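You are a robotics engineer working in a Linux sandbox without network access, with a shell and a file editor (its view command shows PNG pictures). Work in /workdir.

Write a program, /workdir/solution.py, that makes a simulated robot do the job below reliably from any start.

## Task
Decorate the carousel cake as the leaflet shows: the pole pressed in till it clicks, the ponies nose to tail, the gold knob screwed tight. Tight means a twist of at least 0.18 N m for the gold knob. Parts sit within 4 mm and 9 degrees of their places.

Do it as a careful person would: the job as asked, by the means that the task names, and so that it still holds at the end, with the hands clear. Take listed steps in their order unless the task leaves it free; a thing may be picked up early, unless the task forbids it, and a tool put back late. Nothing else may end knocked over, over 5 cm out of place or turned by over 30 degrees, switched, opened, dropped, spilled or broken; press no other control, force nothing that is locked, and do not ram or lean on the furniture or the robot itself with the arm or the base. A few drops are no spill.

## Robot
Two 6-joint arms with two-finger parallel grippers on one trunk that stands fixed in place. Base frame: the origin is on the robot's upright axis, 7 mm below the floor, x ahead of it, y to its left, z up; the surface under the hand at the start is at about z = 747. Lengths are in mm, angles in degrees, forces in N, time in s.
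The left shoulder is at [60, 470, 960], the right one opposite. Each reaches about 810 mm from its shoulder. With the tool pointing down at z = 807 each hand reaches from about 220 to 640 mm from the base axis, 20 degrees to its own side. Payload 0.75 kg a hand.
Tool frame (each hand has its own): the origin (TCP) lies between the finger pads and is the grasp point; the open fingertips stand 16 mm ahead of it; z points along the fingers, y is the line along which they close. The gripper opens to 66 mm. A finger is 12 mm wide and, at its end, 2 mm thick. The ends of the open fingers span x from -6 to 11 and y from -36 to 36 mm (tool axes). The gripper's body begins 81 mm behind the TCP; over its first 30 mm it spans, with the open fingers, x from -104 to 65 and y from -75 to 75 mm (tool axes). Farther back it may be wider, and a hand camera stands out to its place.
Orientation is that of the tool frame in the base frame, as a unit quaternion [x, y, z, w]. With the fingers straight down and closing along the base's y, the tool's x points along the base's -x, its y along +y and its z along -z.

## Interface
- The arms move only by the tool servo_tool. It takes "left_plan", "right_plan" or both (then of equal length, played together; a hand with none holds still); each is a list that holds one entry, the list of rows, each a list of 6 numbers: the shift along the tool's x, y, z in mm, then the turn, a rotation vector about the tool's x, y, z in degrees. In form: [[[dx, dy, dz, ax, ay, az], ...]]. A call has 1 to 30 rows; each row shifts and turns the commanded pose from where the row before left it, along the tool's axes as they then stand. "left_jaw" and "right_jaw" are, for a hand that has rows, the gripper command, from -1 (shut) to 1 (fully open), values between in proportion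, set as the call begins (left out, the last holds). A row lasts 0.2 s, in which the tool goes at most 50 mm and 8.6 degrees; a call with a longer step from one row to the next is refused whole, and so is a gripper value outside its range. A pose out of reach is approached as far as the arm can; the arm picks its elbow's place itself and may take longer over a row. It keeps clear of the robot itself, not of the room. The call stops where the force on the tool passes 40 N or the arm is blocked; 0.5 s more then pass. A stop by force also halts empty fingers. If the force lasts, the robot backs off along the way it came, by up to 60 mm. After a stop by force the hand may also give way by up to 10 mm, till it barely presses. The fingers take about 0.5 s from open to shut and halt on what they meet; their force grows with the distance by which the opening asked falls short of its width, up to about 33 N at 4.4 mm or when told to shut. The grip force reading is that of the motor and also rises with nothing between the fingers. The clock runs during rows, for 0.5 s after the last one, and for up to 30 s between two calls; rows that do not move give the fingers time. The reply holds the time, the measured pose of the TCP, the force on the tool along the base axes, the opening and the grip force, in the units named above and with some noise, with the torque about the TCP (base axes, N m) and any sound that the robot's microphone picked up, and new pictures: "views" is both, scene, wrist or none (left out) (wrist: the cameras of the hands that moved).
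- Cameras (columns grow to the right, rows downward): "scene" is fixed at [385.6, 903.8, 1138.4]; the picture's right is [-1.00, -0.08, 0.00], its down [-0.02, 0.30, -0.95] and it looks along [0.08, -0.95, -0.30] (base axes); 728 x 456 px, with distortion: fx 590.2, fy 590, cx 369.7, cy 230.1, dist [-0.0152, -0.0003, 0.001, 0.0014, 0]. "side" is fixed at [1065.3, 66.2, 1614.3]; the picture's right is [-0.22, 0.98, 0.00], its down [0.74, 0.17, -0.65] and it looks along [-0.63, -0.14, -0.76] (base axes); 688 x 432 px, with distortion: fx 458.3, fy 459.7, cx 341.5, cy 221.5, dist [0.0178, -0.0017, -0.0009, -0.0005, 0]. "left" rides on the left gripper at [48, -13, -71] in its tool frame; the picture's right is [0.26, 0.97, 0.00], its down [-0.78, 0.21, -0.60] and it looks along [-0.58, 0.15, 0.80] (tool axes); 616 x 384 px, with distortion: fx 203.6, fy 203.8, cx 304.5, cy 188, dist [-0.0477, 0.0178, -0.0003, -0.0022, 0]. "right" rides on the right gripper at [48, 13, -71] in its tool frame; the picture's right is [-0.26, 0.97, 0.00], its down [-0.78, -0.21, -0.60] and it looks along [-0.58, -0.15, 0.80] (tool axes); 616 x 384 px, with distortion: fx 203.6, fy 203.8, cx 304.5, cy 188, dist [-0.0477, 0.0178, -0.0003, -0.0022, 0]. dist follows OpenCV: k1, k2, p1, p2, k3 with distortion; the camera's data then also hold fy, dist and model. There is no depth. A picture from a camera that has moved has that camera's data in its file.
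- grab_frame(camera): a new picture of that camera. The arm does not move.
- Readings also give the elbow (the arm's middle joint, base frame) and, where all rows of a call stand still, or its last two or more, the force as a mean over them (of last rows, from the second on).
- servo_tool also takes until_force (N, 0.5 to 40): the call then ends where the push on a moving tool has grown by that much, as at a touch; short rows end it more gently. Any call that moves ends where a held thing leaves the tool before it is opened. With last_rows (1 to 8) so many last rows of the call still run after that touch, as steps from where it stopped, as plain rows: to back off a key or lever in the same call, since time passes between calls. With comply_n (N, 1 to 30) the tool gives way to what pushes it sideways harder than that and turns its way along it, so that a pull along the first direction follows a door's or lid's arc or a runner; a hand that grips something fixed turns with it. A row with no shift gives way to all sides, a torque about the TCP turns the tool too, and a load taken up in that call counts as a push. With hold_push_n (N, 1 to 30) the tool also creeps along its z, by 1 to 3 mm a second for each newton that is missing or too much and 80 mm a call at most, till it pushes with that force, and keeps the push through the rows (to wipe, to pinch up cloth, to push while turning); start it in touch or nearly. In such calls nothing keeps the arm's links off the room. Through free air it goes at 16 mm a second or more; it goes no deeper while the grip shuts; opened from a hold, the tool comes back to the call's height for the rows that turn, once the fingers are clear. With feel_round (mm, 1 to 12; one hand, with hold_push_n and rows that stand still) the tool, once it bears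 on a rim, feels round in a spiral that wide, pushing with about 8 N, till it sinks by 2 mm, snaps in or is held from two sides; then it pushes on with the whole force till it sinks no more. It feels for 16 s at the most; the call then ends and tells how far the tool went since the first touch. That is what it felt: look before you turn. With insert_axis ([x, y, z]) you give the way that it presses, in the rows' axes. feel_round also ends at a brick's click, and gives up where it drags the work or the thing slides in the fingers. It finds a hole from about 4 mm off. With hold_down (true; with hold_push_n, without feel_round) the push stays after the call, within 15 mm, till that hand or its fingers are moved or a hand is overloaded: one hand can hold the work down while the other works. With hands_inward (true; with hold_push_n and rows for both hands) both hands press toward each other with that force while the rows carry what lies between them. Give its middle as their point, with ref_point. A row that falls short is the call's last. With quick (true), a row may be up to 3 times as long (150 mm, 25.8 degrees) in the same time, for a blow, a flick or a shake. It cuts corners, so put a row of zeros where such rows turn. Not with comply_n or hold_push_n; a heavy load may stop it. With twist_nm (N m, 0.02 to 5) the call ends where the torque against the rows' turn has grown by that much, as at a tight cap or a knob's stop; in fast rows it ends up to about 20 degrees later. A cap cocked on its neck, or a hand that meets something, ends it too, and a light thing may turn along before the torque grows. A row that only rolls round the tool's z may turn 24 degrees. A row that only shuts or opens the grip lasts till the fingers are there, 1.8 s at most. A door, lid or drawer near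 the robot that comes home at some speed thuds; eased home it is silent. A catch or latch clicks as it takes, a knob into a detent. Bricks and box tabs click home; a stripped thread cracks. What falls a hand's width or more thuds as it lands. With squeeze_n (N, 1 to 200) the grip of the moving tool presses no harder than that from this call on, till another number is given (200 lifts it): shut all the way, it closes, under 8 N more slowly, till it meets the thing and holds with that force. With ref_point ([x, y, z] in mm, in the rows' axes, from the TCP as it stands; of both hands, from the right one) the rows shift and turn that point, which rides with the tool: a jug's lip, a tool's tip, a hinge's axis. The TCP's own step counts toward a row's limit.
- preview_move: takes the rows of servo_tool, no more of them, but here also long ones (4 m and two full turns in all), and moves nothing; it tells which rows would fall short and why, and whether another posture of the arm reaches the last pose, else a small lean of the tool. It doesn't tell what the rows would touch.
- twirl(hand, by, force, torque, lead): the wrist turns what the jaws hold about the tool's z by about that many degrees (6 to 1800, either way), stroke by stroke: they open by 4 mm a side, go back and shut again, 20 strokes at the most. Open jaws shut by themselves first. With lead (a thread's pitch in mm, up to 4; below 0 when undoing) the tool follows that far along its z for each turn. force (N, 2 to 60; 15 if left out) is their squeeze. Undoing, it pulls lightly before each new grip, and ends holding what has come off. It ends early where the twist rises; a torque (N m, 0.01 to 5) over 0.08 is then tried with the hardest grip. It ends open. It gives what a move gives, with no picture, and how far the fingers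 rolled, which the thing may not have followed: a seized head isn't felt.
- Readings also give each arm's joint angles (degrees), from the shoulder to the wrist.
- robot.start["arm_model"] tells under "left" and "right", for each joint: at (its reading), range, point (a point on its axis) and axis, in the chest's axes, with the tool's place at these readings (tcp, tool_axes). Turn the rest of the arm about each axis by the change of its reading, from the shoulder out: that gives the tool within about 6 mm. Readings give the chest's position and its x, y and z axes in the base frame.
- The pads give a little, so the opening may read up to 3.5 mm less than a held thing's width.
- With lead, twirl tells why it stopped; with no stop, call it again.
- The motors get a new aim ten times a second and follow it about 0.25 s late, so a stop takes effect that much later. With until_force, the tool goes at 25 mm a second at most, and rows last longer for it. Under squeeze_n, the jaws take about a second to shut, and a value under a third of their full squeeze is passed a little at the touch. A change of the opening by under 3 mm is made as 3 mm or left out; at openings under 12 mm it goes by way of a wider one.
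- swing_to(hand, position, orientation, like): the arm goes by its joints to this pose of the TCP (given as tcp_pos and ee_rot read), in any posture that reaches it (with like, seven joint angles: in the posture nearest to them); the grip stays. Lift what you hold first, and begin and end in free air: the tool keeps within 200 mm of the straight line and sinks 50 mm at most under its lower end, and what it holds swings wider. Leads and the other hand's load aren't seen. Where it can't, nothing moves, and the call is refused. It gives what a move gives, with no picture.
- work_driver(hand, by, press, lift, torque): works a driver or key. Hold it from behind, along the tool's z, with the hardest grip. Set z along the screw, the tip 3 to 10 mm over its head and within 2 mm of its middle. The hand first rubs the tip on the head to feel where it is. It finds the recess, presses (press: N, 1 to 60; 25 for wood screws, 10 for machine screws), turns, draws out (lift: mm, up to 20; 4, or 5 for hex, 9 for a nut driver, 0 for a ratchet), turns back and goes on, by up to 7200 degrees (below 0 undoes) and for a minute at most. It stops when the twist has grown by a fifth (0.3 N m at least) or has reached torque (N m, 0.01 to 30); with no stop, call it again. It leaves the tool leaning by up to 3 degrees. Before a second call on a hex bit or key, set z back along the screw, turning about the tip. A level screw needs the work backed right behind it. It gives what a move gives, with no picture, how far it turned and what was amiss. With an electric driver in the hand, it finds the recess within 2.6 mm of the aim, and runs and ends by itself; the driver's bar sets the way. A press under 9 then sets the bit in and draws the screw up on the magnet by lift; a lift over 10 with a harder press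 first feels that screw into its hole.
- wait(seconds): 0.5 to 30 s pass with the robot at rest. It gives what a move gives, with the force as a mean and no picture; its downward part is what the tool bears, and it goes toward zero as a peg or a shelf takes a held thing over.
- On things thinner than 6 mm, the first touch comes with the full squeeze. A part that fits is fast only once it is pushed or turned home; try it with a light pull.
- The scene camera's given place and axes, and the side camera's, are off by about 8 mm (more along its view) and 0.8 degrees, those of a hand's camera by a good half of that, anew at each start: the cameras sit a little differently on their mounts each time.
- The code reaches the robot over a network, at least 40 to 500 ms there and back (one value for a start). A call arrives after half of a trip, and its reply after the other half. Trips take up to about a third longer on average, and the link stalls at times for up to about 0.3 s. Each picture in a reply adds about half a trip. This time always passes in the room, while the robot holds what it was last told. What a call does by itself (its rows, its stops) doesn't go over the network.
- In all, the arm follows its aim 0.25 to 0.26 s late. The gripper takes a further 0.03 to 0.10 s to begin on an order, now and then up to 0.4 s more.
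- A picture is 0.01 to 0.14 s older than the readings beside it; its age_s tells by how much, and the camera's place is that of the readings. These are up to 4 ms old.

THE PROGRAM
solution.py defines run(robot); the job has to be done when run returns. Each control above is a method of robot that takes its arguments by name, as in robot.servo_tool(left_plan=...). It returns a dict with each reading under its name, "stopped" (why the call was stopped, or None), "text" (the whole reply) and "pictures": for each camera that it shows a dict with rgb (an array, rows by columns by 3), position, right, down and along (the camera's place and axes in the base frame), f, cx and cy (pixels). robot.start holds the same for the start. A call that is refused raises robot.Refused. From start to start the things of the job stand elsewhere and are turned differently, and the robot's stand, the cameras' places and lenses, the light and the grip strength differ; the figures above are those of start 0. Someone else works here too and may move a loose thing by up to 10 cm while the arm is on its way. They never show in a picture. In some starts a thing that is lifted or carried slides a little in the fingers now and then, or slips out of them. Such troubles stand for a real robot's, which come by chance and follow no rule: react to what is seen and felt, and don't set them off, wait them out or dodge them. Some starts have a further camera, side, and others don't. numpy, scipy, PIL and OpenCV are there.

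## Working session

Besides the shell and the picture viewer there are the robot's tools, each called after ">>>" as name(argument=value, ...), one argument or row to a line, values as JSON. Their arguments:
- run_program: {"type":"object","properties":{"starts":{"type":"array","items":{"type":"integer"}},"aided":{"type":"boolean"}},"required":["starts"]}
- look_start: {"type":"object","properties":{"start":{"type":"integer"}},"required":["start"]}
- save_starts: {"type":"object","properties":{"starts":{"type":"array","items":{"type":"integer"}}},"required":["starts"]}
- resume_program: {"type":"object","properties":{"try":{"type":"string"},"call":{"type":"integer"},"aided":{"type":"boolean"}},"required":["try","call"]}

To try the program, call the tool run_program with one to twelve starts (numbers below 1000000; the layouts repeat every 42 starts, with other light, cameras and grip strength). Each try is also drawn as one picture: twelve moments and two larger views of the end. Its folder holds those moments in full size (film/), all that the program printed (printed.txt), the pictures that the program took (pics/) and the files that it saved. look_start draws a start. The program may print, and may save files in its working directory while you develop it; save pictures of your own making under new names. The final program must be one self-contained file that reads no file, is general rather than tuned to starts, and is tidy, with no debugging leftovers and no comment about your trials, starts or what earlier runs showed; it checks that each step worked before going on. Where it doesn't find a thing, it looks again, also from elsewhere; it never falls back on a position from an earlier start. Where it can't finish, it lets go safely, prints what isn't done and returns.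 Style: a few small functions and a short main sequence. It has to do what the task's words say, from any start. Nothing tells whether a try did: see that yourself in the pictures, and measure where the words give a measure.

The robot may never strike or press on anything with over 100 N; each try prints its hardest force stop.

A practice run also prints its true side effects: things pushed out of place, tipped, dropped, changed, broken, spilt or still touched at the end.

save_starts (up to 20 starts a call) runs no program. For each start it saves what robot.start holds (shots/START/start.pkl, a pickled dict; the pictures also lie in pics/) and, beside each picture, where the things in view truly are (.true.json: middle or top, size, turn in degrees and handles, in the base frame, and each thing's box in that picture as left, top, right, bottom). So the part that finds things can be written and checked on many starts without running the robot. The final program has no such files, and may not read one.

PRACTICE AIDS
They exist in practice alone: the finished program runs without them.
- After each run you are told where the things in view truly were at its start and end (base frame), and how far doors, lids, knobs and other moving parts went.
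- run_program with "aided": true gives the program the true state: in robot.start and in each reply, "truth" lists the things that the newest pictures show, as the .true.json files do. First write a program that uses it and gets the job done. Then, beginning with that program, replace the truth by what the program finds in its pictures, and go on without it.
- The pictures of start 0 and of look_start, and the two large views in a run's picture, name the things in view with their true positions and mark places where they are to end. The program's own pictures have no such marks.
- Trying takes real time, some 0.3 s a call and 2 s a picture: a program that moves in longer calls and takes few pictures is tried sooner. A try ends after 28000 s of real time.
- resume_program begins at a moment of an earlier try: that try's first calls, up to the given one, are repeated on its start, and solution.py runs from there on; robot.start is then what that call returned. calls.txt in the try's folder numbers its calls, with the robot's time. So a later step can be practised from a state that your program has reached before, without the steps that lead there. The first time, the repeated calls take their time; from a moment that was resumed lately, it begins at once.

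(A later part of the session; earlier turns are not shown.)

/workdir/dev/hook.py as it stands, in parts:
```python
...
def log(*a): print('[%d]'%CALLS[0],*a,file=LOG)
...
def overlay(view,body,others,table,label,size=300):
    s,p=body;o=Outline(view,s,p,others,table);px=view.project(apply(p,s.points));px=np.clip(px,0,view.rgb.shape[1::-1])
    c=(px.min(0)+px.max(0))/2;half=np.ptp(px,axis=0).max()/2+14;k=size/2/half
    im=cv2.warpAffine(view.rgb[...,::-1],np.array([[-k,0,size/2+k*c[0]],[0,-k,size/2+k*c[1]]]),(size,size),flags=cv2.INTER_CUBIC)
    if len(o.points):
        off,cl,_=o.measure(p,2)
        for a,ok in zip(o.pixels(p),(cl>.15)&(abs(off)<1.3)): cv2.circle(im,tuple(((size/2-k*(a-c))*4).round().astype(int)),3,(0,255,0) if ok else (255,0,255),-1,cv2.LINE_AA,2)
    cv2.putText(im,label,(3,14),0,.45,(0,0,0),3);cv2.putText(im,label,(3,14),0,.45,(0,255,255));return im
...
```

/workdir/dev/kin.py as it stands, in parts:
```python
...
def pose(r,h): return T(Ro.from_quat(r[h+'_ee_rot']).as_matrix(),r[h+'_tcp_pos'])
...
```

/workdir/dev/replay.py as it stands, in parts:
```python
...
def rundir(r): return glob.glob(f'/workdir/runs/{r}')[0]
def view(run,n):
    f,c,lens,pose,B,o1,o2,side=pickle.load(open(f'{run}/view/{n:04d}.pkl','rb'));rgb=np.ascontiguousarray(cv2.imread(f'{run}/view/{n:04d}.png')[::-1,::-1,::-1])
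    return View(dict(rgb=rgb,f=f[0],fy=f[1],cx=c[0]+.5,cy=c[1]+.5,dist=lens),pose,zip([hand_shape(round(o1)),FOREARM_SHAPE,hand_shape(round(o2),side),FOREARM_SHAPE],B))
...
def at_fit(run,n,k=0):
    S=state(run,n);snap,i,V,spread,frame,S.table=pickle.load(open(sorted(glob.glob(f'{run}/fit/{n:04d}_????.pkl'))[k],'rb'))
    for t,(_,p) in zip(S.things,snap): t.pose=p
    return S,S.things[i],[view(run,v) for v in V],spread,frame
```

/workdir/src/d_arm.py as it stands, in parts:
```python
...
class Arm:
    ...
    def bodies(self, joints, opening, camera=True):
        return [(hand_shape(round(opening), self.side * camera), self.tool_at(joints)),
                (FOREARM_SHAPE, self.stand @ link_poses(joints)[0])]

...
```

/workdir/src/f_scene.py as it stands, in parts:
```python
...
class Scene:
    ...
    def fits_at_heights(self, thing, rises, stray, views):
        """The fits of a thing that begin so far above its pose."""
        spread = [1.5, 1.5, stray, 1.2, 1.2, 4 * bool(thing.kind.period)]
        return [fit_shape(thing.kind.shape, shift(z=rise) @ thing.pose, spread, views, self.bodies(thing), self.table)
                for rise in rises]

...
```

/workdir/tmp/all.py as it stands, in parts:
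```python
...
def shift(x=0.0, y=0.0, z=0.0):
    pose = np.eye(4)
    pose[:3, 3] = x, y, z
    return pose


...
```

>>> run_program(
  starts=[73,78,81,211,213,215],
  aided=false,
)

```text
start 73: the program ran to its end; ended at 1306 s after 647 calls; force stops 0; side effects: none; picture: runs/084_start73/film.png
truly, at the start (base frame, mm): carousel ring cake middle [494.0, 7.0, 785.0], turned -88.0 degrees; carousel deck middle [525.0, 271.0, 748.0], turned -77.0 degrees; carousel barrel middle [626.0, -433.0, 776.0], turned 123.0 degrees; white sugar pony middle [660.0, -202.0, 785.0], turned -89.0 degrees; pink sugar pony middle [605.0, -281.0, 785.0], turned -89.0 degrees; white sugar pony middle [662.0, -358.0, 785.0], turned -89.0 degrees; pink sugar pony middle [661.0, -280.0, 785.0], turned -89.0 degrees; white sugar pony middle [606.0, -359.0, 785.0], turned -89.0 degrees; pink sugar pony middle [604.0, -203.0, 785.0], turned -89.0 degrees; striped canopy middle [333.0, 248.0, 758.0], turned -90.0 degrees; blue flag middle [520.0, 411.0, 771.0], turned -117.0 degrees; pink meringue middle [320.0, -138.0, 754.0], turned -20.0 degrees; yellow meringue middle [515.0, -211.0, 754.0], turned 44.0 degrees; pink meringue middle [393.0, -216.0, 754.0], turned -139.0 degrees; yellow meringue middle [399.0, -333.0, 754.0], turned -145.0 degrees; pink meringue middle [467.0, -224.0, 754.0], turned -142.0 degrees
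truly, at the end (base frame, mm): carousel ring cake middle [460.0, 3.0, 785.0], turned -86.0 degrees; carousel deck middle [460.0, 3.0, 850.0], turned -116.0 degrees; carousel barrel middle [702.0, -471.0, 754.0], turned 51.0 degrees; white sugar pony middle [660.0, -202.0, 785.0], turned -89.0 degrees; pink sugar pony middle [605.0, -281.0, 785.0], turned -89.0 degrees; white sugar pony middle [662.0, -358.0, 785.0], turned -89.0 degrees; pink sugar pony middle [661.0, -280.0, 785.0], turned -89.0 degrees; white sugar pony middle [606.0, -359.0, 785.0], turned -89.0 degrees; pink sugar pony middle [604.0, -203.0, 785.0], turned -89.0 degrees; striped canopy middle [333.0, 248.0, 758.0], turned -90.0 degrees; blue flag middle [519.0, 411.0, 771.0], turned -117.0 degrees; pink meringue middle [350.0, -50.0, 766.0], turned -162.0 degrees; yellow meringue middle [420.0, -113.0, 766.0], turned 17.0 degrees; pink meringue middle [570.0, 58.0, 766.0], turned 84.0 degrees; yellow meringue middle [577.0, -37.0, 766.0], turned 34.0 degrees; pink meringue middle [514.0, -107.0, 766.0], turned -169.0 degrees
Looking again: the right arm stopped in row 4 (right hand): the held thing left the tool; the commanded pose is now the measured one.
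Stopped: no hand can bring the barrel to its place. Not done: set barrel, set ponies, line up ponies, set canopy, screw knob, tighten knob, set flag, fill rings

start 78: the program ran to its end; ended at 2154 s after 1344 calls; force stops 0; side effects: none; picture: runs/084_start78/film.png
truly, at the start (base frame, mm): carousel ring cake middle [517.0, -47.0, 790.0], turned -95.0 degrees; carousel deck middle [614.0, 201.0, 754.0], turned -85.0 degrees; carousel barrel middle [403.0, -558.0, 781.0], turned -155.0 degrees; white sugar pony middle [585.0, -290.0, 790.0], turned -93.0 degrees; pink sugar pony middle [526.0, -365.0, 790.0], turned -93.0 degrees; white sugar pony middle [578.0, -446.0, 790.0], turned -93.0 degrees; pink sugar pony middle [582.0, -368.0, 790.0], turned -93.0 degrees; white sugar pony middle [522.0, -443.0, 790.0], turned -93.0 degrees; pink sugar pony middle [529.0, -287.0, 790.0], turned -93.0 degrees; striped canopy middle [404.0, 233.0, 763.0], turned -94.0 degrees; blue flag middle [744.0, 320.0, 777.0], turned -100.0 degrees; pink meringue middle [453.0, -383.0, 760.0], turned -99.0 degrees; yellow meringue middle [389.0, -232.0, 760.0], turned -72.0 degrees; pink meringue middle [294.0, -375.0, 760.0], turned -135.0 degrees; yellow meringue middle [324.0, -216.0, 760.0], turned 89.0 degrees; pink meringue middle [473.0, -238.0, 760.0], turned 110.0 degrees
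truly, at the end (base frame, mm): carousel ring cake middle [498.0, -23.0, 790.0], turned -95.0 degrees; carousel deck middle [498.0, -23.0, 856.0], turned -89.0 degrees; carousel barrel middle [497.0, -23.0, 899.0], turned 155.0 degrees; white sugar pony middle [504.0, -78.0, 891.0], turned 0.0 degrees; pink sugar pony middle [492.0, 34.0, 891.0], turned -178.0 degrees; white sugar pony middle [450.0, -2.0, 891.0], turned -119.0 degrees; pink sugar pony middle [452.0, -56.0, 891.0], turned -60.0 degrees; white sugar pony middle [544.0, 11.0, 891.0], turned 121.0 degrees; pink sugar pony middle [549.0, -46.0, 891.0], turned 64.0 degrees; striped canopy middle [498.0, -22.0, 953.0], turned 132.0 degrees; blue flag middle [495.0, -37.0, 1010.0], turned -96.0 degrees; pink meringue middle [534.0, -140.0, 772.0], turned 110.0 degrees; yellow meringue middle [554.0, 87.0, 772.0], turned 141.0 degrees; pink meringue middle [614.0, 15.0, 772.0], turned 77.0 degrees; yellow meringue middle [607.0, -79.0, 772.0], turned 47.0 degrees; pink meringue middle [380.0, -60.0, 772.0], turned 54.0 degrees
laying the barrel down
Looking again: the left arm stopped in row 5 (left hand): the held thing left the tool; the commanded pose is now the measured one.
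The cake is decorated.

start 81: the program ran to its end; ended at 1910 s after 1226 calls; force stops 0; side effects: none; picture: runs/084_start81/film.png
truly, at the start (base frame, mm): carousel ring cake middle [519.0, -49.0, 789.0], turned -88.0 degrees; carousel deck middle [594.0, 205.0, 752.0], turned -177.0 degrees; carousel barrel middle [412.0, -408.0, 780.0], turned 80.0 degrees; white sugar pony middle [656.0, -243.0, 789.0], turned -91.0 degrees; pink sugar pony middle [598.0, -320.0, 789.0], turned -91.0 degrees; white sugar pony middle [653.0, -399.0, 789.0], turned -91.0 degrees; pink sugar pony middle [654.0, -321.0, 789.0], turned -91.0 degrees; white sugar pony middle [597.0, -398.0, 789.0], turned -91.0 degrees; pink sugar pony middle [600.0, -242.0, 789.0], turned -91.0 degrees; striped canopy middle [411.0, 197.0, 762.0], turned -99.0 degrees; blue flag middle [713.0, 359.0, 775.0], turned -57.0 degrees; pink meringue middle [520.0, -416.0, 758.0], turned 90.0 degrees; yellow meringue middle [334.0, -361.0, 758.0], turned 112.0 degrees; pink meringue middle [496.0, -231.0, 758.0], turned 137.0 degrees; yellow meringue middle [334.0, -145.0, 758.0], turned -34.0 degrees; pink meringue middle [335.0, -84.0, 758.0], turned -37.0 degrees
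truly, at the end (base frame, mm): carousel ring cake middle [487.0, -33.0, 789.0], turned -94.0 degrees; carousel deck middle [487.0, -33.0, 854.0], turned 151.0 degrees; carousel barrel middle [487.0, -33.0, 898.0], turned -156.0 degrees; white sugar pony middle [493.0, -84.0, 889.0], turned 6.0 degrees; pink sugar pony middle [481.0, 22.0, 889.0], turned 179.0 degrees; white sugar pony middle [435.0, -10.0, 889.0], turned -117.0 degrees; pink sugar pony middle [445.0, -64.0, 889.0], turned -59.0 degrees; white sugar pony middle [533.0, 1.0, 889.0], turned 120.0 degrees; pink sugar pony middle [535.0, -53.0, 889.0], turned 63.0 degrees; striped canopy middle [487.0, -33.0, 952.0], turned -45.0 degrees; blue flag middle [485.0, -47.0, 1009.0], turned -94.0 degrees; pink meringue middle [448.0, 84.0, 770.0], turned 170.0 degrees; yellow meringue middle [596.0, -89.0, 770.0], turned 3.0 degrees; pink meringue middle [525.0, -150.0, 770.0], turned 147.0 degrees; yellow meringue middle [431.0, -143.0, 770.0], turned -133.0 degrees; pink meringue middle [370.0, -71.0, 770.0], turned 18.0 degrees
laying the barrel down
The cake is decorated.

start 211: the program ran to its end; ended at 2224 s after 1194 calls; force stops 0; side effects: none; picture: runs/084_start211/film.png
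truly, at the start (base frame, mm): carousel ring cake middle [436.0, 29.0, 777.0], turned -91.0 degrees; carousel deck middle [511.0, 268.0, 741.0], turned 174.0 degrees; carousel barrel middle [288.0, -202.0, 768.0], turned -145.0 degrees; white sugar pony middle [538.0, -168.0, 777.0], turned -82.0 degrees; pink sugar pony middle [494.0, -254.0, 777.0], turned -82.0 degrees; white sugar pony middle [560.0, -323.0, 777.0], turned -82.0 degrees; pink sugar pony middle [549.0, -246.0, 777.0], turned -82.0 degrees; white sugar pony middle [505.0, -331.0, 777.0], turned -82.0 degrees; pink sugar pony middle [482.0, -176.0, 777.0], turned -82.0 degrees; striped canopy middle [330.0, 290.0, 750.0], turned -89.0 degrees; blue flag middle [480.0, 436.0, 764.0], turned -89.0 degrees; pink meringue middle [297.0, -148.0, 747.0], turned -89.0 degrees; yellow meringue middle [347.0, -198.0, 747.0], turned 53.0 degrees; pink meringue middle [384.0, -399.0, 747.0], turned -98.0 degrees; yellow meringue middle [423.0, -203.0, 747.0], turned 35.0 degrees; pink meringue middle [291.0, -279.0, 747.0], turned -118.0 degrees
truly, at the end (base frame, mm): carousel ring cake middle [408.0, 10.0, 777.0], turned -92.0 degrees; carousel deck middle [408.0, 9.0, 843.0], turned -154.0 degrees; carousel barrel middle [408.0, 10.0, 886.0], turned 48.0 degrees; white sugar pony middle [409.0, -43.0, 878.0], turned -5.0 degrees; pink sugar pony middle [407.0, 66.0, 878.0], turned 173.0 degrees; white sugar pony middle [359.0, 37.0, 878.0], turned -124.0 degrees; pink sugar pony middle [360.0, -20.0, 878.0], turned -64.0 degrees; white sugar pony middle [452.0, 36.0, 878.0], turned 120.0 degrees; pink sugar pony middle [458.0, -18.0, 878.0], turned 54.0 degrees; striped canopy middle [408.0,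 9.0, 940.0], turned 127.0 degrees; blue flag middle [406.0, -5.0, 997.0], turned -95.0 degrees; pink meringue middle [293.0, -34.0, 759.0], turned 5.0 degrees; yellow meringue middle [519.0, -40.0, 759.0], turned 16.0 degrees; pink meringue middle [451.0, -103.0, 759.0], turned 103.0 degrees; yellow meringue middle [459.0, 120.0, 759.0], turned 3.0 degrees; pink meringue middle [523.0, 54.0, 759.0], turned 176.0 degrees
Looking again: the pink meringue is not where it should be.
slide pole -12
The cake is decorated.

start 213: the program ran to its end; ended at 2286 s after 1232 calls; force stops 0; side effects: none; picture: runs/084_start213/film.png
truly, at the start (base frame, mm): carousel ring cake middle [458.0, 52.0, 779.0], turned -87.0 degrees; carousel deck middle [520.0, 306.0, 742.0], turned -73.0 degrees; carousel barrel middle [697.0, -395.0, 770.0], turned -84.0 degrees; white sugar pony middle [582.0, -147.0, 779.0], turned -94.0 degrees; pink sugar pony middle [521.0, -221.0, 779.0], turned -94.0 degrees; white sugar pony middle [571.0, -302.0, 779.0], turned -94.0 degrees; pink sugar pony middle [576.0, -224.0, 779.0], turned -94.0 degrees; white sugar pony middle [516.0, -299.0, 779.0], turned -94.0 degrees; pink sugar pony middle [526.0, -143.0, 779.0], turned -94.0 degrees; striped canopy middle [325.0, 296.0, 752.0], turned -86.0 degrees; blue flag middle [402.0, 449.0, 765.0], turned -68.0 degrees; pink meringue middle [443.0, -385.0, 748.0], turned 180.0 degrees; yellow meringue middle [441.0, -169.0, 748.0], turned -134.0 degrees; pink meringue middle [283.0, -387.0, 748.0], turned 44.0 degrees; yellow meringue middle [258.0, -30.0, 748.0], turned 52.0 degrees; pink meringue middle [414.0, -284.0, 748.0], turned 89.0 degrees
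truly, at the end (base frame, mm): carousel ring cake middle [433.0, 33.0, 779.0], turned -89.0 degrees; carousel deck middle [434.0, 33.0, 844.0], turned -28.0 degrees; carousel barrel middle [434.0, 33.0, 888.0], turned -56.0 degrees; white sugar pony middle [441.0, -19.0, 880.0], turned 4.0 degrees; pink sugar pony middle [430.0, 92.0, 880.0], turned -176.0 degrees; white sugar pony middle [390.0, 55.0, 880.0], turned -116.0 degrees; pink sugar pony middle [389.0, -2.0, 880.0], turned -59.0 degrees; white sugar pony middle [479.0, 67.0, 880.0], turned 123.0 degrees; pink sugar pony middle [482.0, 13.0, 880.0], turned 65.0 degrees; striped canopy middle [433.0, 33.0, 942.0], turned 138.0 degrees; blue flag middle [434.0, 18.0, 999.0], turned -87.0 degrees; pink meringue middle [385.0, 146.0, 760.0], turned 165.0 degrees; yellow meringue middle [547.0, -13.0, 760.0], turned -99.0 degrees; pink meringue middle [480.0, -80.0, 760.0], turned 37.0 degrees; yellow meringue middle [387.0, -81.0, 760.0], turned -40.0 degrees; pink meringue middle [546.0, 81.0, 760.0], turned 46.0 degrees
Looking again: the pink meringue is not where it should be.
slide pole -12
laying the barrel down
The cake is decorated.

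start 215: the program ran to its end; ended at 1820 s after 1060 calls; force stops 0; side effects: none; picture: runs/084_start215/film.png
truly, at the start (base frame, mm): carousel ring cake middle [474.0, -122.0, 794.0], turned -96.0 degrees; carousel deck middle [523.0, 171.0, 758.0], turned -93.0 degrees; carousel barrel middle [290.0, -318.0, 785.0], turned -167.0 degrees; white sugar pony middle [531.0, -323.0, 794.0], turned -93.0 degrees; pink sugar pony middle [471.0, -398.0, 794.0], turned -93.0 degrees; white sugar pony middle [523.0, -479.0, 794.0], turned -93.0 degrees; pink sugar pony middle [527.0, -401.0, 794.0], turned -93.0 degrees; white sugar pony middle [467.0, -476.0, 794.0], turned -93.0 degrees; pink sugar pony middle [475.0, -320.0, 794.0], turned -93.0 degrees; striped canopy middle [332.0, 145.0, 767.0], turned -93.0 degrees; blue flag middle [500.0, 310.0, 781.0], turned -70.0 degrees; pink meringue middle [249.0, -437.0, 764.0], turned -131.0 degrees; yellow meringue middle [279.0, -15.0, 764.0], turned -163.0 degrees; pink meringue middle [689.0, -334.0, 764.0], turned -149.0 degrees; yellow meringue middle [369.0, -372.0, 764.0], turned -27.0 degrees; pink meringue middle [624.0, -529.0, 764.0], turned 88.0 degrees
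truly, at the end (base frame, mm): carousel ring cake middle [446.0, -106.0, 794.0], turned -96.0 degrees; carousel deck middle [445.0, -106.0, 860.0], turned 140.0 degrees; carousel barrel middle [445.0, -106.0, 903.0], turned -70.0 degrees; white sugar pony middle [440.0, -163.0, 895.0], turned -11.0 degrees; pink sugar pony middle [450.0, -50.0, 895.0], turned 171.0 degrees; white sugar pony middle [407.0, -75.0, 895.0], turned -125.0 degrees; pink sugar pony middle [394.0, -130.0, 895.0], turned -68.0 degrees; white sugar pony middle [496.0, -82.0, 895.0], turned 108.0 degrees; pink sugar pony middle [488.0, -136.0, 895.0], turned 47.0 degrees; striped canopy middle [446.0, -105.0, 957.0], turned 130.0 degrees; blue flag middle [443.0, -121.0, 1015.0], turned -98.0 degrees; pink meringue middle [327.0, -140.0, 776.0], turned -5.0 degrees; yellow meringue middle [386.0, -213.0, 776.0], turned 175.0 degrees; pink meringue middle [478.0, -224.0, 776.0], turned -60.0 degrees; yellow meringue middle [553.0, -166.0, 776.0], turned -141.0 degrees; pink meringue middle [411.0, 11.0, 776.0], turned -38.0 degrees
slide pole -13
The cake is decorated.
```

```bash
cd /workdir && for s in 73 78 81 211 213 215; do echo == $s; ./lg 084_start$s 0 2000 'STATE' | grep -A9 "SLID pole" | grep -E "SLID|locate|settle 3" | cut -c1-130;  ./lg 084_start$s 0 2000 'STATE' | sed -n '/DONE deck/,/DONE barrel/p' | grep -E "SLID|barrel|REPLY|grasp" | cut -c1-140 | head -22; done
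```

```text
== 73
[529] SLID pole 13
[533] settle 3 calls 1 err [0.2 0.7 -0.7]
[534] locate pole 1 seen 0.8 d [-2.0 1.2 -10.4] dtilt 0.3 at [463.9 2.3 831.1] tilt 0.6 yaw 78.2
[534] locate cake 1 seen 0.9 d [0.6 -0.1 -0.8] dtilt 0.0 at [466.2 0.1 739.5] tilt 0.0 yaw 3.1
[590] PLAN barrel 2 cost 8.9 right lean 35 h 57 from [628. -437. 740.] to pole [465. 1. 857.] turn -4
[590] PLAN barrel 5 cost 8.9 right lean 35 h 57 from [628. -437. 740.] to pole [465. 1. 857.] turn -4
[593] locate barrel 1 seen 0.7 d [-0.1 -0.1 -1.1] dtilt 0.0 at [627.8 -436.6 739.1] tilt 0.0 yaw 0.0
[600] grasp opening 27.1
[600] SLID barrel 13
[602] REPLY servo_tool {'stopped in row 4 (right hand)': 'the held thing left the tool; the commanded pose is now the measured one'} stopped
[646] FOUND barrel [0.5 0.3] none
[646] FOUND barrel [0.9 0.9] [674.9 -452.6 755.0] tilt 89.7 yaw 50.2
[646] PLAN barrel 2 cost inf left lean 21 h 56 from [675. -453. 755.] to robot's plinth [675. -453. 755.] turn 0
[646] PLAN barrel 5 cost inf left lean 21 h 56 from [675. -453. 755.] to robot's plinth [675. -453. 755.] turn 0
[646] TROUBLE no hand can bring the barrel to its place
== 78
[520] SLID pole 13
[530] settle 3 calls 7 err [2.4 1.1 2.4]
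[531] locate pole 1 seen 0.5 d [-1.6 3.2 -7.5] dtilt 0.3 at [499.3 -13.9 843.6] tilt 0.7 yaw 168.3
[531] locate cake 1 seen 0.9 d [0.0 -0.2 -0.0] dtilt 0.0 at [498.4 -18.4 745.9] tilt 0.0 yaw -4.2
[609] PLAN barrel 2 cost 3.2 right lean 49 h 57 from [410. -556. 746.] to robot's plinth [392. -525. 761.] turn -150
[612] locate barrel 1 seen 0.7 d [-0.9 0.0 -1.2] dtilt 0.0 at [409.3 -556.1 744.6] tilt 0.0 yaw 0.0
[622] grasp opening 26.9
[628] locate barrel 1 seen 0.8 d [0.0 0.7 -0.1] dtilt 1.2 at [390.0 -525.0 772.3] tilt 89.3 yaw -150.3
[634] locate barrel 1 seen 0.9 d [1.8 -2.1 -0.4] dtilt 2.6 at [394.1 -527.1 760.5] tilt 87.4 yaw -149.7
[634] moved barrel [-0.5 0.4 2.7 2.5 -0.2 -0.0]
[634] PLAN barrel 2 cost 9.1 right lean 49 h 57 from [394. -527. 761.] to pole [500. -20. 863.] turn 177
[634] PLAN barrel 5 cost 9.1 right lean 49 h 57 from [394. -527. 761.] to pole [500. -20. 863.] turn 177
[636] locate barrel 1 seen 0.9 d [0.1 -0.3 -0.7] dtilt 0.6 at [394.3 -527.4 760.3] tilt 86.9 yaw -149.8
[641] grasp opening 26.7
[647] locate barrel 1 seen 0.7 d [1.2 1.2 -0.9] dtilt 1.8 at [501.2 -18.4 988.4] tilt 1.8 yaw -18.9
[681] locate barrel 1 seen 0.9 d [2.4 0.6 0.4] dtilt 2.6 at [503.0 -20.2 864.3] tilt 3.1 yaw -19.2
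[681] moved barrel [3.2 0.5 1.6 3.1 0.2 0.0]
[681] DONE barrel [2.3 0.8 0.4 2.4 -0.8 -14.9]
== 81
[499] SLID pole 13
[503] settle 3 calls 1 err [-0.2 1.0 -0.0]
[504] locate pole 1 seen 0.2 FAILED d [-1.5 1.6 -0.7] dtilt 2.9 at [489.4 -24.7 844.8] tilt 3.2 yaw -41.9
[504] locate cake 1 seen 0.9 d [-0.1 -0.2 0.2] dtilt 0.0 at [491.2 -27.7 743.6] tilt 0.0 yaw -4.2
[565] PLAN barrel 2 cost 3.2 right lean 49 h 57 from [418. -408. 743.] to robot's plinth [400. -376. 758.] turn 30
[568] locate barrel 1 seen 0.7 d [1.8 1.4 -2.1] dtilt 0.0 at [420.3 -406.2 741.2] tilt 0.0 yaw 0.0
[572] grasp opening 28.5
[577] locate barrel 1 seen 0.7 d [0.9 -0.3 -0.3] dtilt 1.6 at [399.3 -376.0 769.2] tilt 88.7 yaw 30.2
[584] locate barrel 1 seen 0.9 d [3.4 -0.1 -0.3] dtilt 2.7 at [403.9 -376.6 757.9] tilt 87.3 yaw 29.7
[584] moved barrel [2.8 -0.3 1.8 -2.6 -0.2 0.1]
[584] PLAN barrel 2 cost 9.2 right lean 49 h 57 from [404. -377. 758.] to pole [492. -28. 860.] turn 177
[584] PLAN barrel 5 cost 9.2 right lean 49 h 57 from [404. -377. 758.] to pole [492. -28. 860.] turn 177
[586] locate barrel 1 seen 0.9 d [-0.4 -0.4 -0.5] dtilt 0.6 at [403.4 -377.0 757.8] tilt 86.8 yaw 29.9
[591] grasp opening 26.9
[596] locate barrel 1 seen 0.7 d [-1.9 -0.2 0.2] dtilt 0.8 at [488.6 -28.8 996.1] tilt 1.7 yaw 160.3
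[626] locate barrel 1 seen 0.9 d [1.1 0.8 0.6] dtilt 2.2 at [493.1 -29.2 862.1] tilt 3.4 yaw 160.4
[626] moved barrel [-1.4 0.8 2.0 -3.6 -0.1 0.]
[626] DONE barrel [1.1 0.9 0.9 -0.6 -3.1 164.9]
== 211
[550] SLID pole 13
[554] SLIDE seen pole [-1. -1.0 -12.0 -0.3 0.2 0.] [0.3 0.8 0.8]
[556] settle 3 calls 2 err [-0.3 1.8 -3.1]
[557] locate pole 1 seen 0.7 d [0.0 0.0 0.0] dtilt 0.1 at [402.9 7.8 830.0] tilt 0.2 yaw -174.4
[557] locate cake 1 seen 0.9 d [-0.3 0.3 0.2] dtilt 0.0 at [403.0 6.9 730.1] tilt 0.0 yaw -1.8
[605] PLAN barrel 2 cost 8.6 right lean 21 h 56 from [282. -202. 731.] to pole [404. 7. 846.] turn -123
[605] PLAN barrel 5 cost 8.6 right lean 21 h 56 from [282. -202. 731.] to pole [404. 7. 846.] turn -123
[608] locate barrel 1 seen 0.7 d [0.8 0.0 -0.8] dtilt 0.0 at [282.6 -202.3 729.4] tilt 0.0 yaw -0.0
[612] grasp opening 28.3
[612] SLID barrel 13
[617] locate barrel 1 seen 0.4 d [-2.4 -2.6 -3.9] dtilt 2.9 at [403.2 3.7 976.3] tilt 4.9 yaw -122.4
[637] locate barrel 1 seen 0.9 d [1.0 1.3 1.3] dtilt 1.3 at [404. 8.1 849.2] tilt 1.2 yaw -122.6
[637] moved barrel [-1.5 -0.4 2.9 0.0 1.4 0.0]
[637] DONE barrel [1.0 1.3 1.3 1.3 0.7 -119.9]
== 213
[561] SLID pole 13
[564] SLIDE seen pole [1.1 0.9 -11.7 -0.4 0.2 0.0] [0.3 0.7 0.7]
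[565] settle 3 calls 1 err [-0.0 2.3 -1.4]
[566] locate pole 1 seen 0.8 d [0.0 0.1 -0.1] dtilt 0.2 at [434.1 33.1 833.4] tilt 0.6 yaw 76.0
[566] locate cake 1 seen 0.9 d [0.0 -0.2 -0.9] dtilt 0.0 at [433.9 30.7 731.6] tilt 0.0 yaw 0.9
[624] PLAN barrel 2 cost 61.7 right lean 70 h 42 from [697. -392. 733.] to robot's plinth [679. -361. 748.] turn 30
[624] PLAN barrel 2 cost inf left lean 21 h 56 from [697. -392. 733.] to robot's plinth [697. -392. 733.] turn 0
[624] PLAN barrel 2 cost inf left lean 21 h 56 from [697. -392. 733.] to robot's plinth [697. -392. 733.] turn 0
[624] PLAN barrel 2 cost 6.2 right lean 63 h 57 from [697. -392. 733.] to robot's plinth [715. -423. 748.] turn 30
[627] locate barrel 1 seen 0.6 d [-0.7 -2.0 0.4] dtilt 0.0 at [696.2 -393.8 733.3] tilt 0.0 yaw -0.0
[630] grasp opening 28.2
[635] locate barrel 1 seen 0.5 d [0.3 1. -0.5] dtilt 0.0 at [716.9 -423.2 760.1] tilt 90.3 yaw 29.8
[646] locate barrel 1 seen 0.8 d [-3.6 -2.7 -0.8] dtilt 3.8 at [711.3 -425.7 747.1] tilt 86.2 yaw 32.3
[646] moved barrel [-3.0 3.4 -0.5 3.3 -1.8 -0.1]
[646] PLAN barrel 2 cost 10.8 right lean 63 h 57 from [711. -426. 747.] to pole [433. 33. 849.] turn -33
[646] PLAN barrel 5 cost 10.8 right lean 63 h 57 from [711. -426. 747.] to pole [433. 33. 849.] turn -33
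[648] locate barrel 1 seen 0.7 d [-0.7 0.4 0.1] dtilt 0.5 at [710.6 -425.2 748.1] tilt 86.6 yaw 32.3
[651] grasp opening 28.8
[657] locate barrel 1 seen 0.6 d [-0.2 0.0 -0.6] dtilt 1.4 at [432.5 33.1 980.1] tilt 1.7 yaw 75.8
[672] locate barrel 1 seen 0.7 d [0.1 1.5 0.1] dtilt 3.6 at [433.1 33.3 850.7] tilt 4.4 yaw 75.8
[672] moved barrel [0.3 -0.2 1.4 1.8 -4.1 -0.0]
[672] DONE barrel [0.1 1.5 0.5 3.4 -1.7 74.9]
== 215
[470] SLID pole 13
[473] SLIDE seen pole [-0.9 0.5 -13.4 -0.1 0.2 -0.] [0.2 0.4 0.6]
[475] settle 3 calls 2 err [0.8 2.3 -1.5]
[476] locate pole 1 seen 0.6 d [-0. 0.0 0.0] dtilt 0.1 at [448.8 -107.0 848.1] tilt 0.4 yaw -36.9
[476] locate cake 1 seen 0.8 d [-0.5 1.7 0.0] dtilt 0.0 at [447.5 -107.6 746.5] tilt 0.0 yaw -6.7
[537] PLAN barrel 2 cost 8.6 right lean 14 h 56 from [291. -321. 747.] to pole [448. -107. 864.] turn 128
[537] PLAN barrel 4 cost 8.6 right lean 14 h 56 from [291. -321. 747.] to pole [448. -107. 864.] turn 128
[540] locate barrel 1 seen 0.8 d [0.5 1.3 0.8] dtilt 0.0 at [291.1 -319.4 747.3] tilt 0.0 yaw 0.0
[545] grasp opening 28.2
[545] SLID barrel 13
[552] locate barrel 1 seen 0.9 d [0.3 0.1 -13.0] dtilt 0.8 at [451.7 -107.0 983.9] tilt 0.8 yaw 127.4
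[569] locate barrel 1 seen 0.9 d [-1.1 -0.5 1.4] dtilt 0.4 at [446.9 -109.6 865.9] tilt 0.7 yaw 127.5
[569] moved barrel [-1.3 2.4 2.4 -0.4 -0.1 0.]
[569] DONE barrel [-1.0 -0.6 1.4 0.4 -0.1 135.]
```

```bash
cd /workdir && cat > tmp/sl2.py <<'E'
import sys;sys.path.insert(0,'/workdir')
from dev.replay import *
import re
P=[]
for s in (73,78,81,211,213,215):
    r=rundir(f'084_start{s}')
    for m in re.finditer(r'\[(\d+)\] SLID (\w+) ',open(r+'/log.txt').read()):
        n=int(m[1]);V=sorted(int(f[-8:-4]) for f in glob.glob(r+'/view/*.pkl'));a,b=[v for v in V if v>n][:2]
        if a-n>5 or s==73 and m[2]=='barrel': continue
        S,t,vs,spread,frame=at_fit(r,b);va=view(r,a);pb=t.pose
        if s in(211,213,215) and m[2]=='pole': pb=shift(z=12.5)@pb
        for v,p in ((va,va.pose@inv(vs[0].pose)@pb),(vs[0],pb)):
            t.pose=p;F=S.fits_at_heights(t,(0,-7,-14),2,[v]);print(s,m[2],[(round(float((q-p)[2,3]),1),round(float(x),2)) for q,x in F])
            if v is va: P.append(overlay(v,(t.kind.shape,max(F,key=lambda f:f[1])[0]),S.bodies(t),S.table,f'{s}',380))
cv2.imwrite('/workdir/tmp/a.png',np.vstack([np.hstack(P[:4]),np.hstack(P[4:8])]))
E
python tmp/sl2.py; sed -n 60,164p src/c_vision.py
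```

```text
73 pole [(-10.9, 0.79), (-11.7, 0.79), (-12.3, 0.8)]
73 pole [(-11.0, 0.88), (-11.7, 0.88), (-12.4, 0.87)]
78 pole [(-12.1, 0.76), (-12.6, 0.78), (-13.2, 0.76)]
78 pole [(-11.7, 0.76), (-12.4, 0.74), (-13.2, 0.74)]
81 pole [(-12.1, 0.87), (-12.3, 0.87), (-12.5, 0.87)]
81 pole [(-3.7, 0.26), (-12.2, 0.81), (-12.5, 0.82)]
211 pole [(-6.0, 0.33), (-12.1, 0.82), (-12.4, 0.81)]
211 pole [(-7.3, 0.33), (-12.3, 0.78), (-12.5, 0.77)]
211 barrel [(-11.1, 0.78), (-11.6, 0.9), (-12.2, 0.94)]
211 barrel [(-11.1, 0.79), (-11.7, 0.93), (-12.2, 0.94)]
213 pole [(-11.4, 0.76), (-12.2, 0.76), (-12.8, 0.76)]
213 pole [(-11.5, 0.81), (-12.1, 0.8), (-12.8, 0.78)]
215 pole [(-1.4, 0.24), (-12.1, 0.64), (-12.4, 0.65)]
215 pole [(-2.7, 0.25), (-12.2, 0.63), (-12.5, 0.62)]
215 barrel [(-13.5, 0.95), (-13.8, 0.95), (-14.0, 0.95)]
215 barrel [(-13.2, 0.92), (-13.5, 0.93), (-13.7, 0.93)]
               key=lambda tint: len(having("hand", tint, 3)) + len(having("table", tint, 3)))
    return np.median(np.r_[having("table", tint, 5), [tint] * 60], axis=0).astype(np.float32)


def likeness(tones, colour):
    return 1 / (1 + (colour_misfit(tones, colour) / 12) ** 2)


def trace(view, bodies, points, table):
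    """Distance and colour of what the camera sees toward each point, among the bodies (shape, pose)."""
    origin = view.pose[:3, 3]
    rays = unit(points - origin)
    distance = (table - origin[2]) / np.minimum(rays[:, 2], -1e-6)
    behind = norm((origin + rays * distance[:, None] - points)[:, :2], axis=1)
    colour = np.where(behind < 120, COLOUR["table"], COLOUR["unknown"])
    distance += 20
    for shape, pose in bodies + view.blockers:
        reach, tint = shape.cast((origin - pose[:3, 3]) @ pose[:3, :3], rays @ pose[:3, :3])
        colour, distance = np.where(reach < distance, tint, colour), np.minimum(reach, distance)
    return distance, colour


class Outline:
    """The colour edges that a shape at a pose should show in a view."""

    def __init__(self, view, shape, pose, others, table, most=260):
        self.view = view
        sight = shape.points - apply(inv(pose), view.pose[:3, 3])
        rim = (sight * shape.faces[0]).sum(1) * (sight * shape.faces[1]).sum(1) < 0
        pixels = view.project(apply(pose, shape.points))
        chosen = np.flatnonzero(rim & shape.sharp & view.shows(pixels))
        chosen = chosen[np.sort(np.unique(pixels[chosen] // 2 @ [1, 1000], return_index=True)[1])]
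        chosen = chosen[::len(chosen) // (3 * most) + 1]
        points, depth = apply(pose, shape.points[chosen]), norm(sight[chosen], axis=1)
        tangents = shape.tangents[chosen] @ pose[:3, :3].T
        aside = unit(np.cross(points - view.pose[:3, 3], tangents)) * depth[:, None] * 1.4 / view.focus[0]
        reach, colours = trace(view, others + [(shape, pose)], np.r_[points - aside, points + aside,
                                                                     points - aside / 8, points + aside / 8], table)
        reach, colours = reach.reshape(4, -1), colours.reshape(4, -1)
        by_hand = (colours == COLOUR["hand"]) & (reach < depth + 3)
        colours = np.where(colours == COLOUR["hand"], COLOUR["unknown"], colours)
        good = ((colours[0] != colours[1]) & (colours[:2] == colours[2:]).all(0) & ~by_hand.any(0)
                & (reach[2:].max(0) > depth - 1))
        good = np.flatnonzero(good)[::good.sum() // most + 1]
        normals = unit(view.project(points + 0.1 * tangents) - pixels[chosen]) @ [[0, 1], [-1, 0]]
        normals *= np.sign((normals * (view.project(points + aside) - pixels[chosen])).sum(1))[:, None]
        self.points, self.normals, self.colours = shape.points[chosen][good], normals[good], colours[:2, good]

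    def pixels(self, pose):
        return self.view.project(apply(pose, self.points))

    def strength(self, pixels, gap):
        """How much the picture looks like each edge at these pixels (tries by edges by 2), from 0 to 1."""
        first, second = self.colours
        before, after = (self.view.tones(pixels + side * gap * self.normals) for side in (-1, 1))
        swapped = (np.sqrt(colour_misfit(after, first)) + np.sqrt(colour_misfit(before, second))
                   - np.sqrt(colour_misfit(before, first)) - np.sqrt(colour_misfit(after, second)))
        contrast = np.tanh(norm(before - after, axis=-1) / 0.2)
        return likeness(before, first) * likeness(after, second) * contrast * np.clip(swapped / 2.5, 0, 1)

    def measure(self, pose, span):
        """For each edge: how far along its normal it is seen, how clearly, and which side is the brighter."""
        steps = np.arange(-span - 2, span + 2.1, 0.5)
        pixels = self.pixels(pose) + steps[:, None, None] * self.normals
        score = self.strength(pixels, 1.5)
        values = ndimage.gaussian_filter1d(self.view.sample(pixels), 1.2, axis=0, order=1, mode="nearest")
        slope = norm(values, axis=-1)
        peak = (slope >= np.roll(slope, 1, 0)) & (slope > np.roll(slope, -1, 0)) & (abs(steps) <= span)[:, None]
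        best = (score * peak * np.sqrt(slope) * np.exp(-0.5 * (steps[:, None] / span) ** 2)).argmax(0)
        each = np.arange(len(best))
        left, top, right = (slope[best + k, each] for k in (-1, 0, 1))
        offset = steps[best] + 0.25 * np.clip((right - left) / (2 * top - left - right + 1e-6), -1, 1)
        return offset, (score * peak)[best, each], np.tanh(values[best, each].sum(1) / 10)


def search_pose(outlines, posed, guess, spread, rng):
    """Random search, narrowing round by round, for the change of pose that lays the outlines on edges."""
    for scale, gap in ((1.0, 3.0), (0.45, 2.0), (0.2, 1.5)):
        tries = guess + np.r_[np.zeros((1, 6)), rng.normal(size=(350, 6))] * spread * scale
        poses = np.array([posed(change) for change in tries])
        score = -0.004 * ((tries / spread) ** 2).sum(1) * sum(len(outline.points) for outline in outlines)
        for outline in outlines:
            points = outline.points @ poses[:, :3, :3].transpose(0, 2, 1) + poses[:, None, :3, 3]
            score += outline.strength(outline.view.project(points), gap).sum(1)
        guess = tries[score.argmax()]
    return guess


def refine_pose(outlines, posed, guess, spread, span):
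    """One robust least-squares step; each view may also be shifted a little and its bright things swollen."""
    matrix, vector, hits = np.diag(spread ** -2.0), -guess / spread ** 2, []
    for outline in outlines:
        offset, clarity, brighter = outline.measure(posed(guess), span)
        base = outline.pixels(posed(guess))
        slopes = [((outline.pixels(posed(guess + 0.01 * axis)) - base) * outline.normals).sum(1) / 0.01
                  for axis in np.eye(6)]
        slopes = np.c_[np.transpose(slopes), outline.normals, brighter]
        weight = clarity / (1 + (2.5 * offset / span) ** 2) / 0.7 ** 2
        full, pull = slopes.T @ (slopes * weight[:, None]), slopes.T @ (weight * offset)
        leak = full[:6, 6:] @ inv(full[6:, 6:] + np.eye(3) / 0.3 ** 2)
        matrix, vector = matrix + full[:6, :6] - leak @ full[6:, :6], vector + pull[:6] - leak @ pull[6:]
        hits += list((clarity > 0.15) & (abs(offset) < 1.3))
    return guess + np.linalg.solve(matrix, vector), np.sum(hits) / (len(hits) + 4)
```

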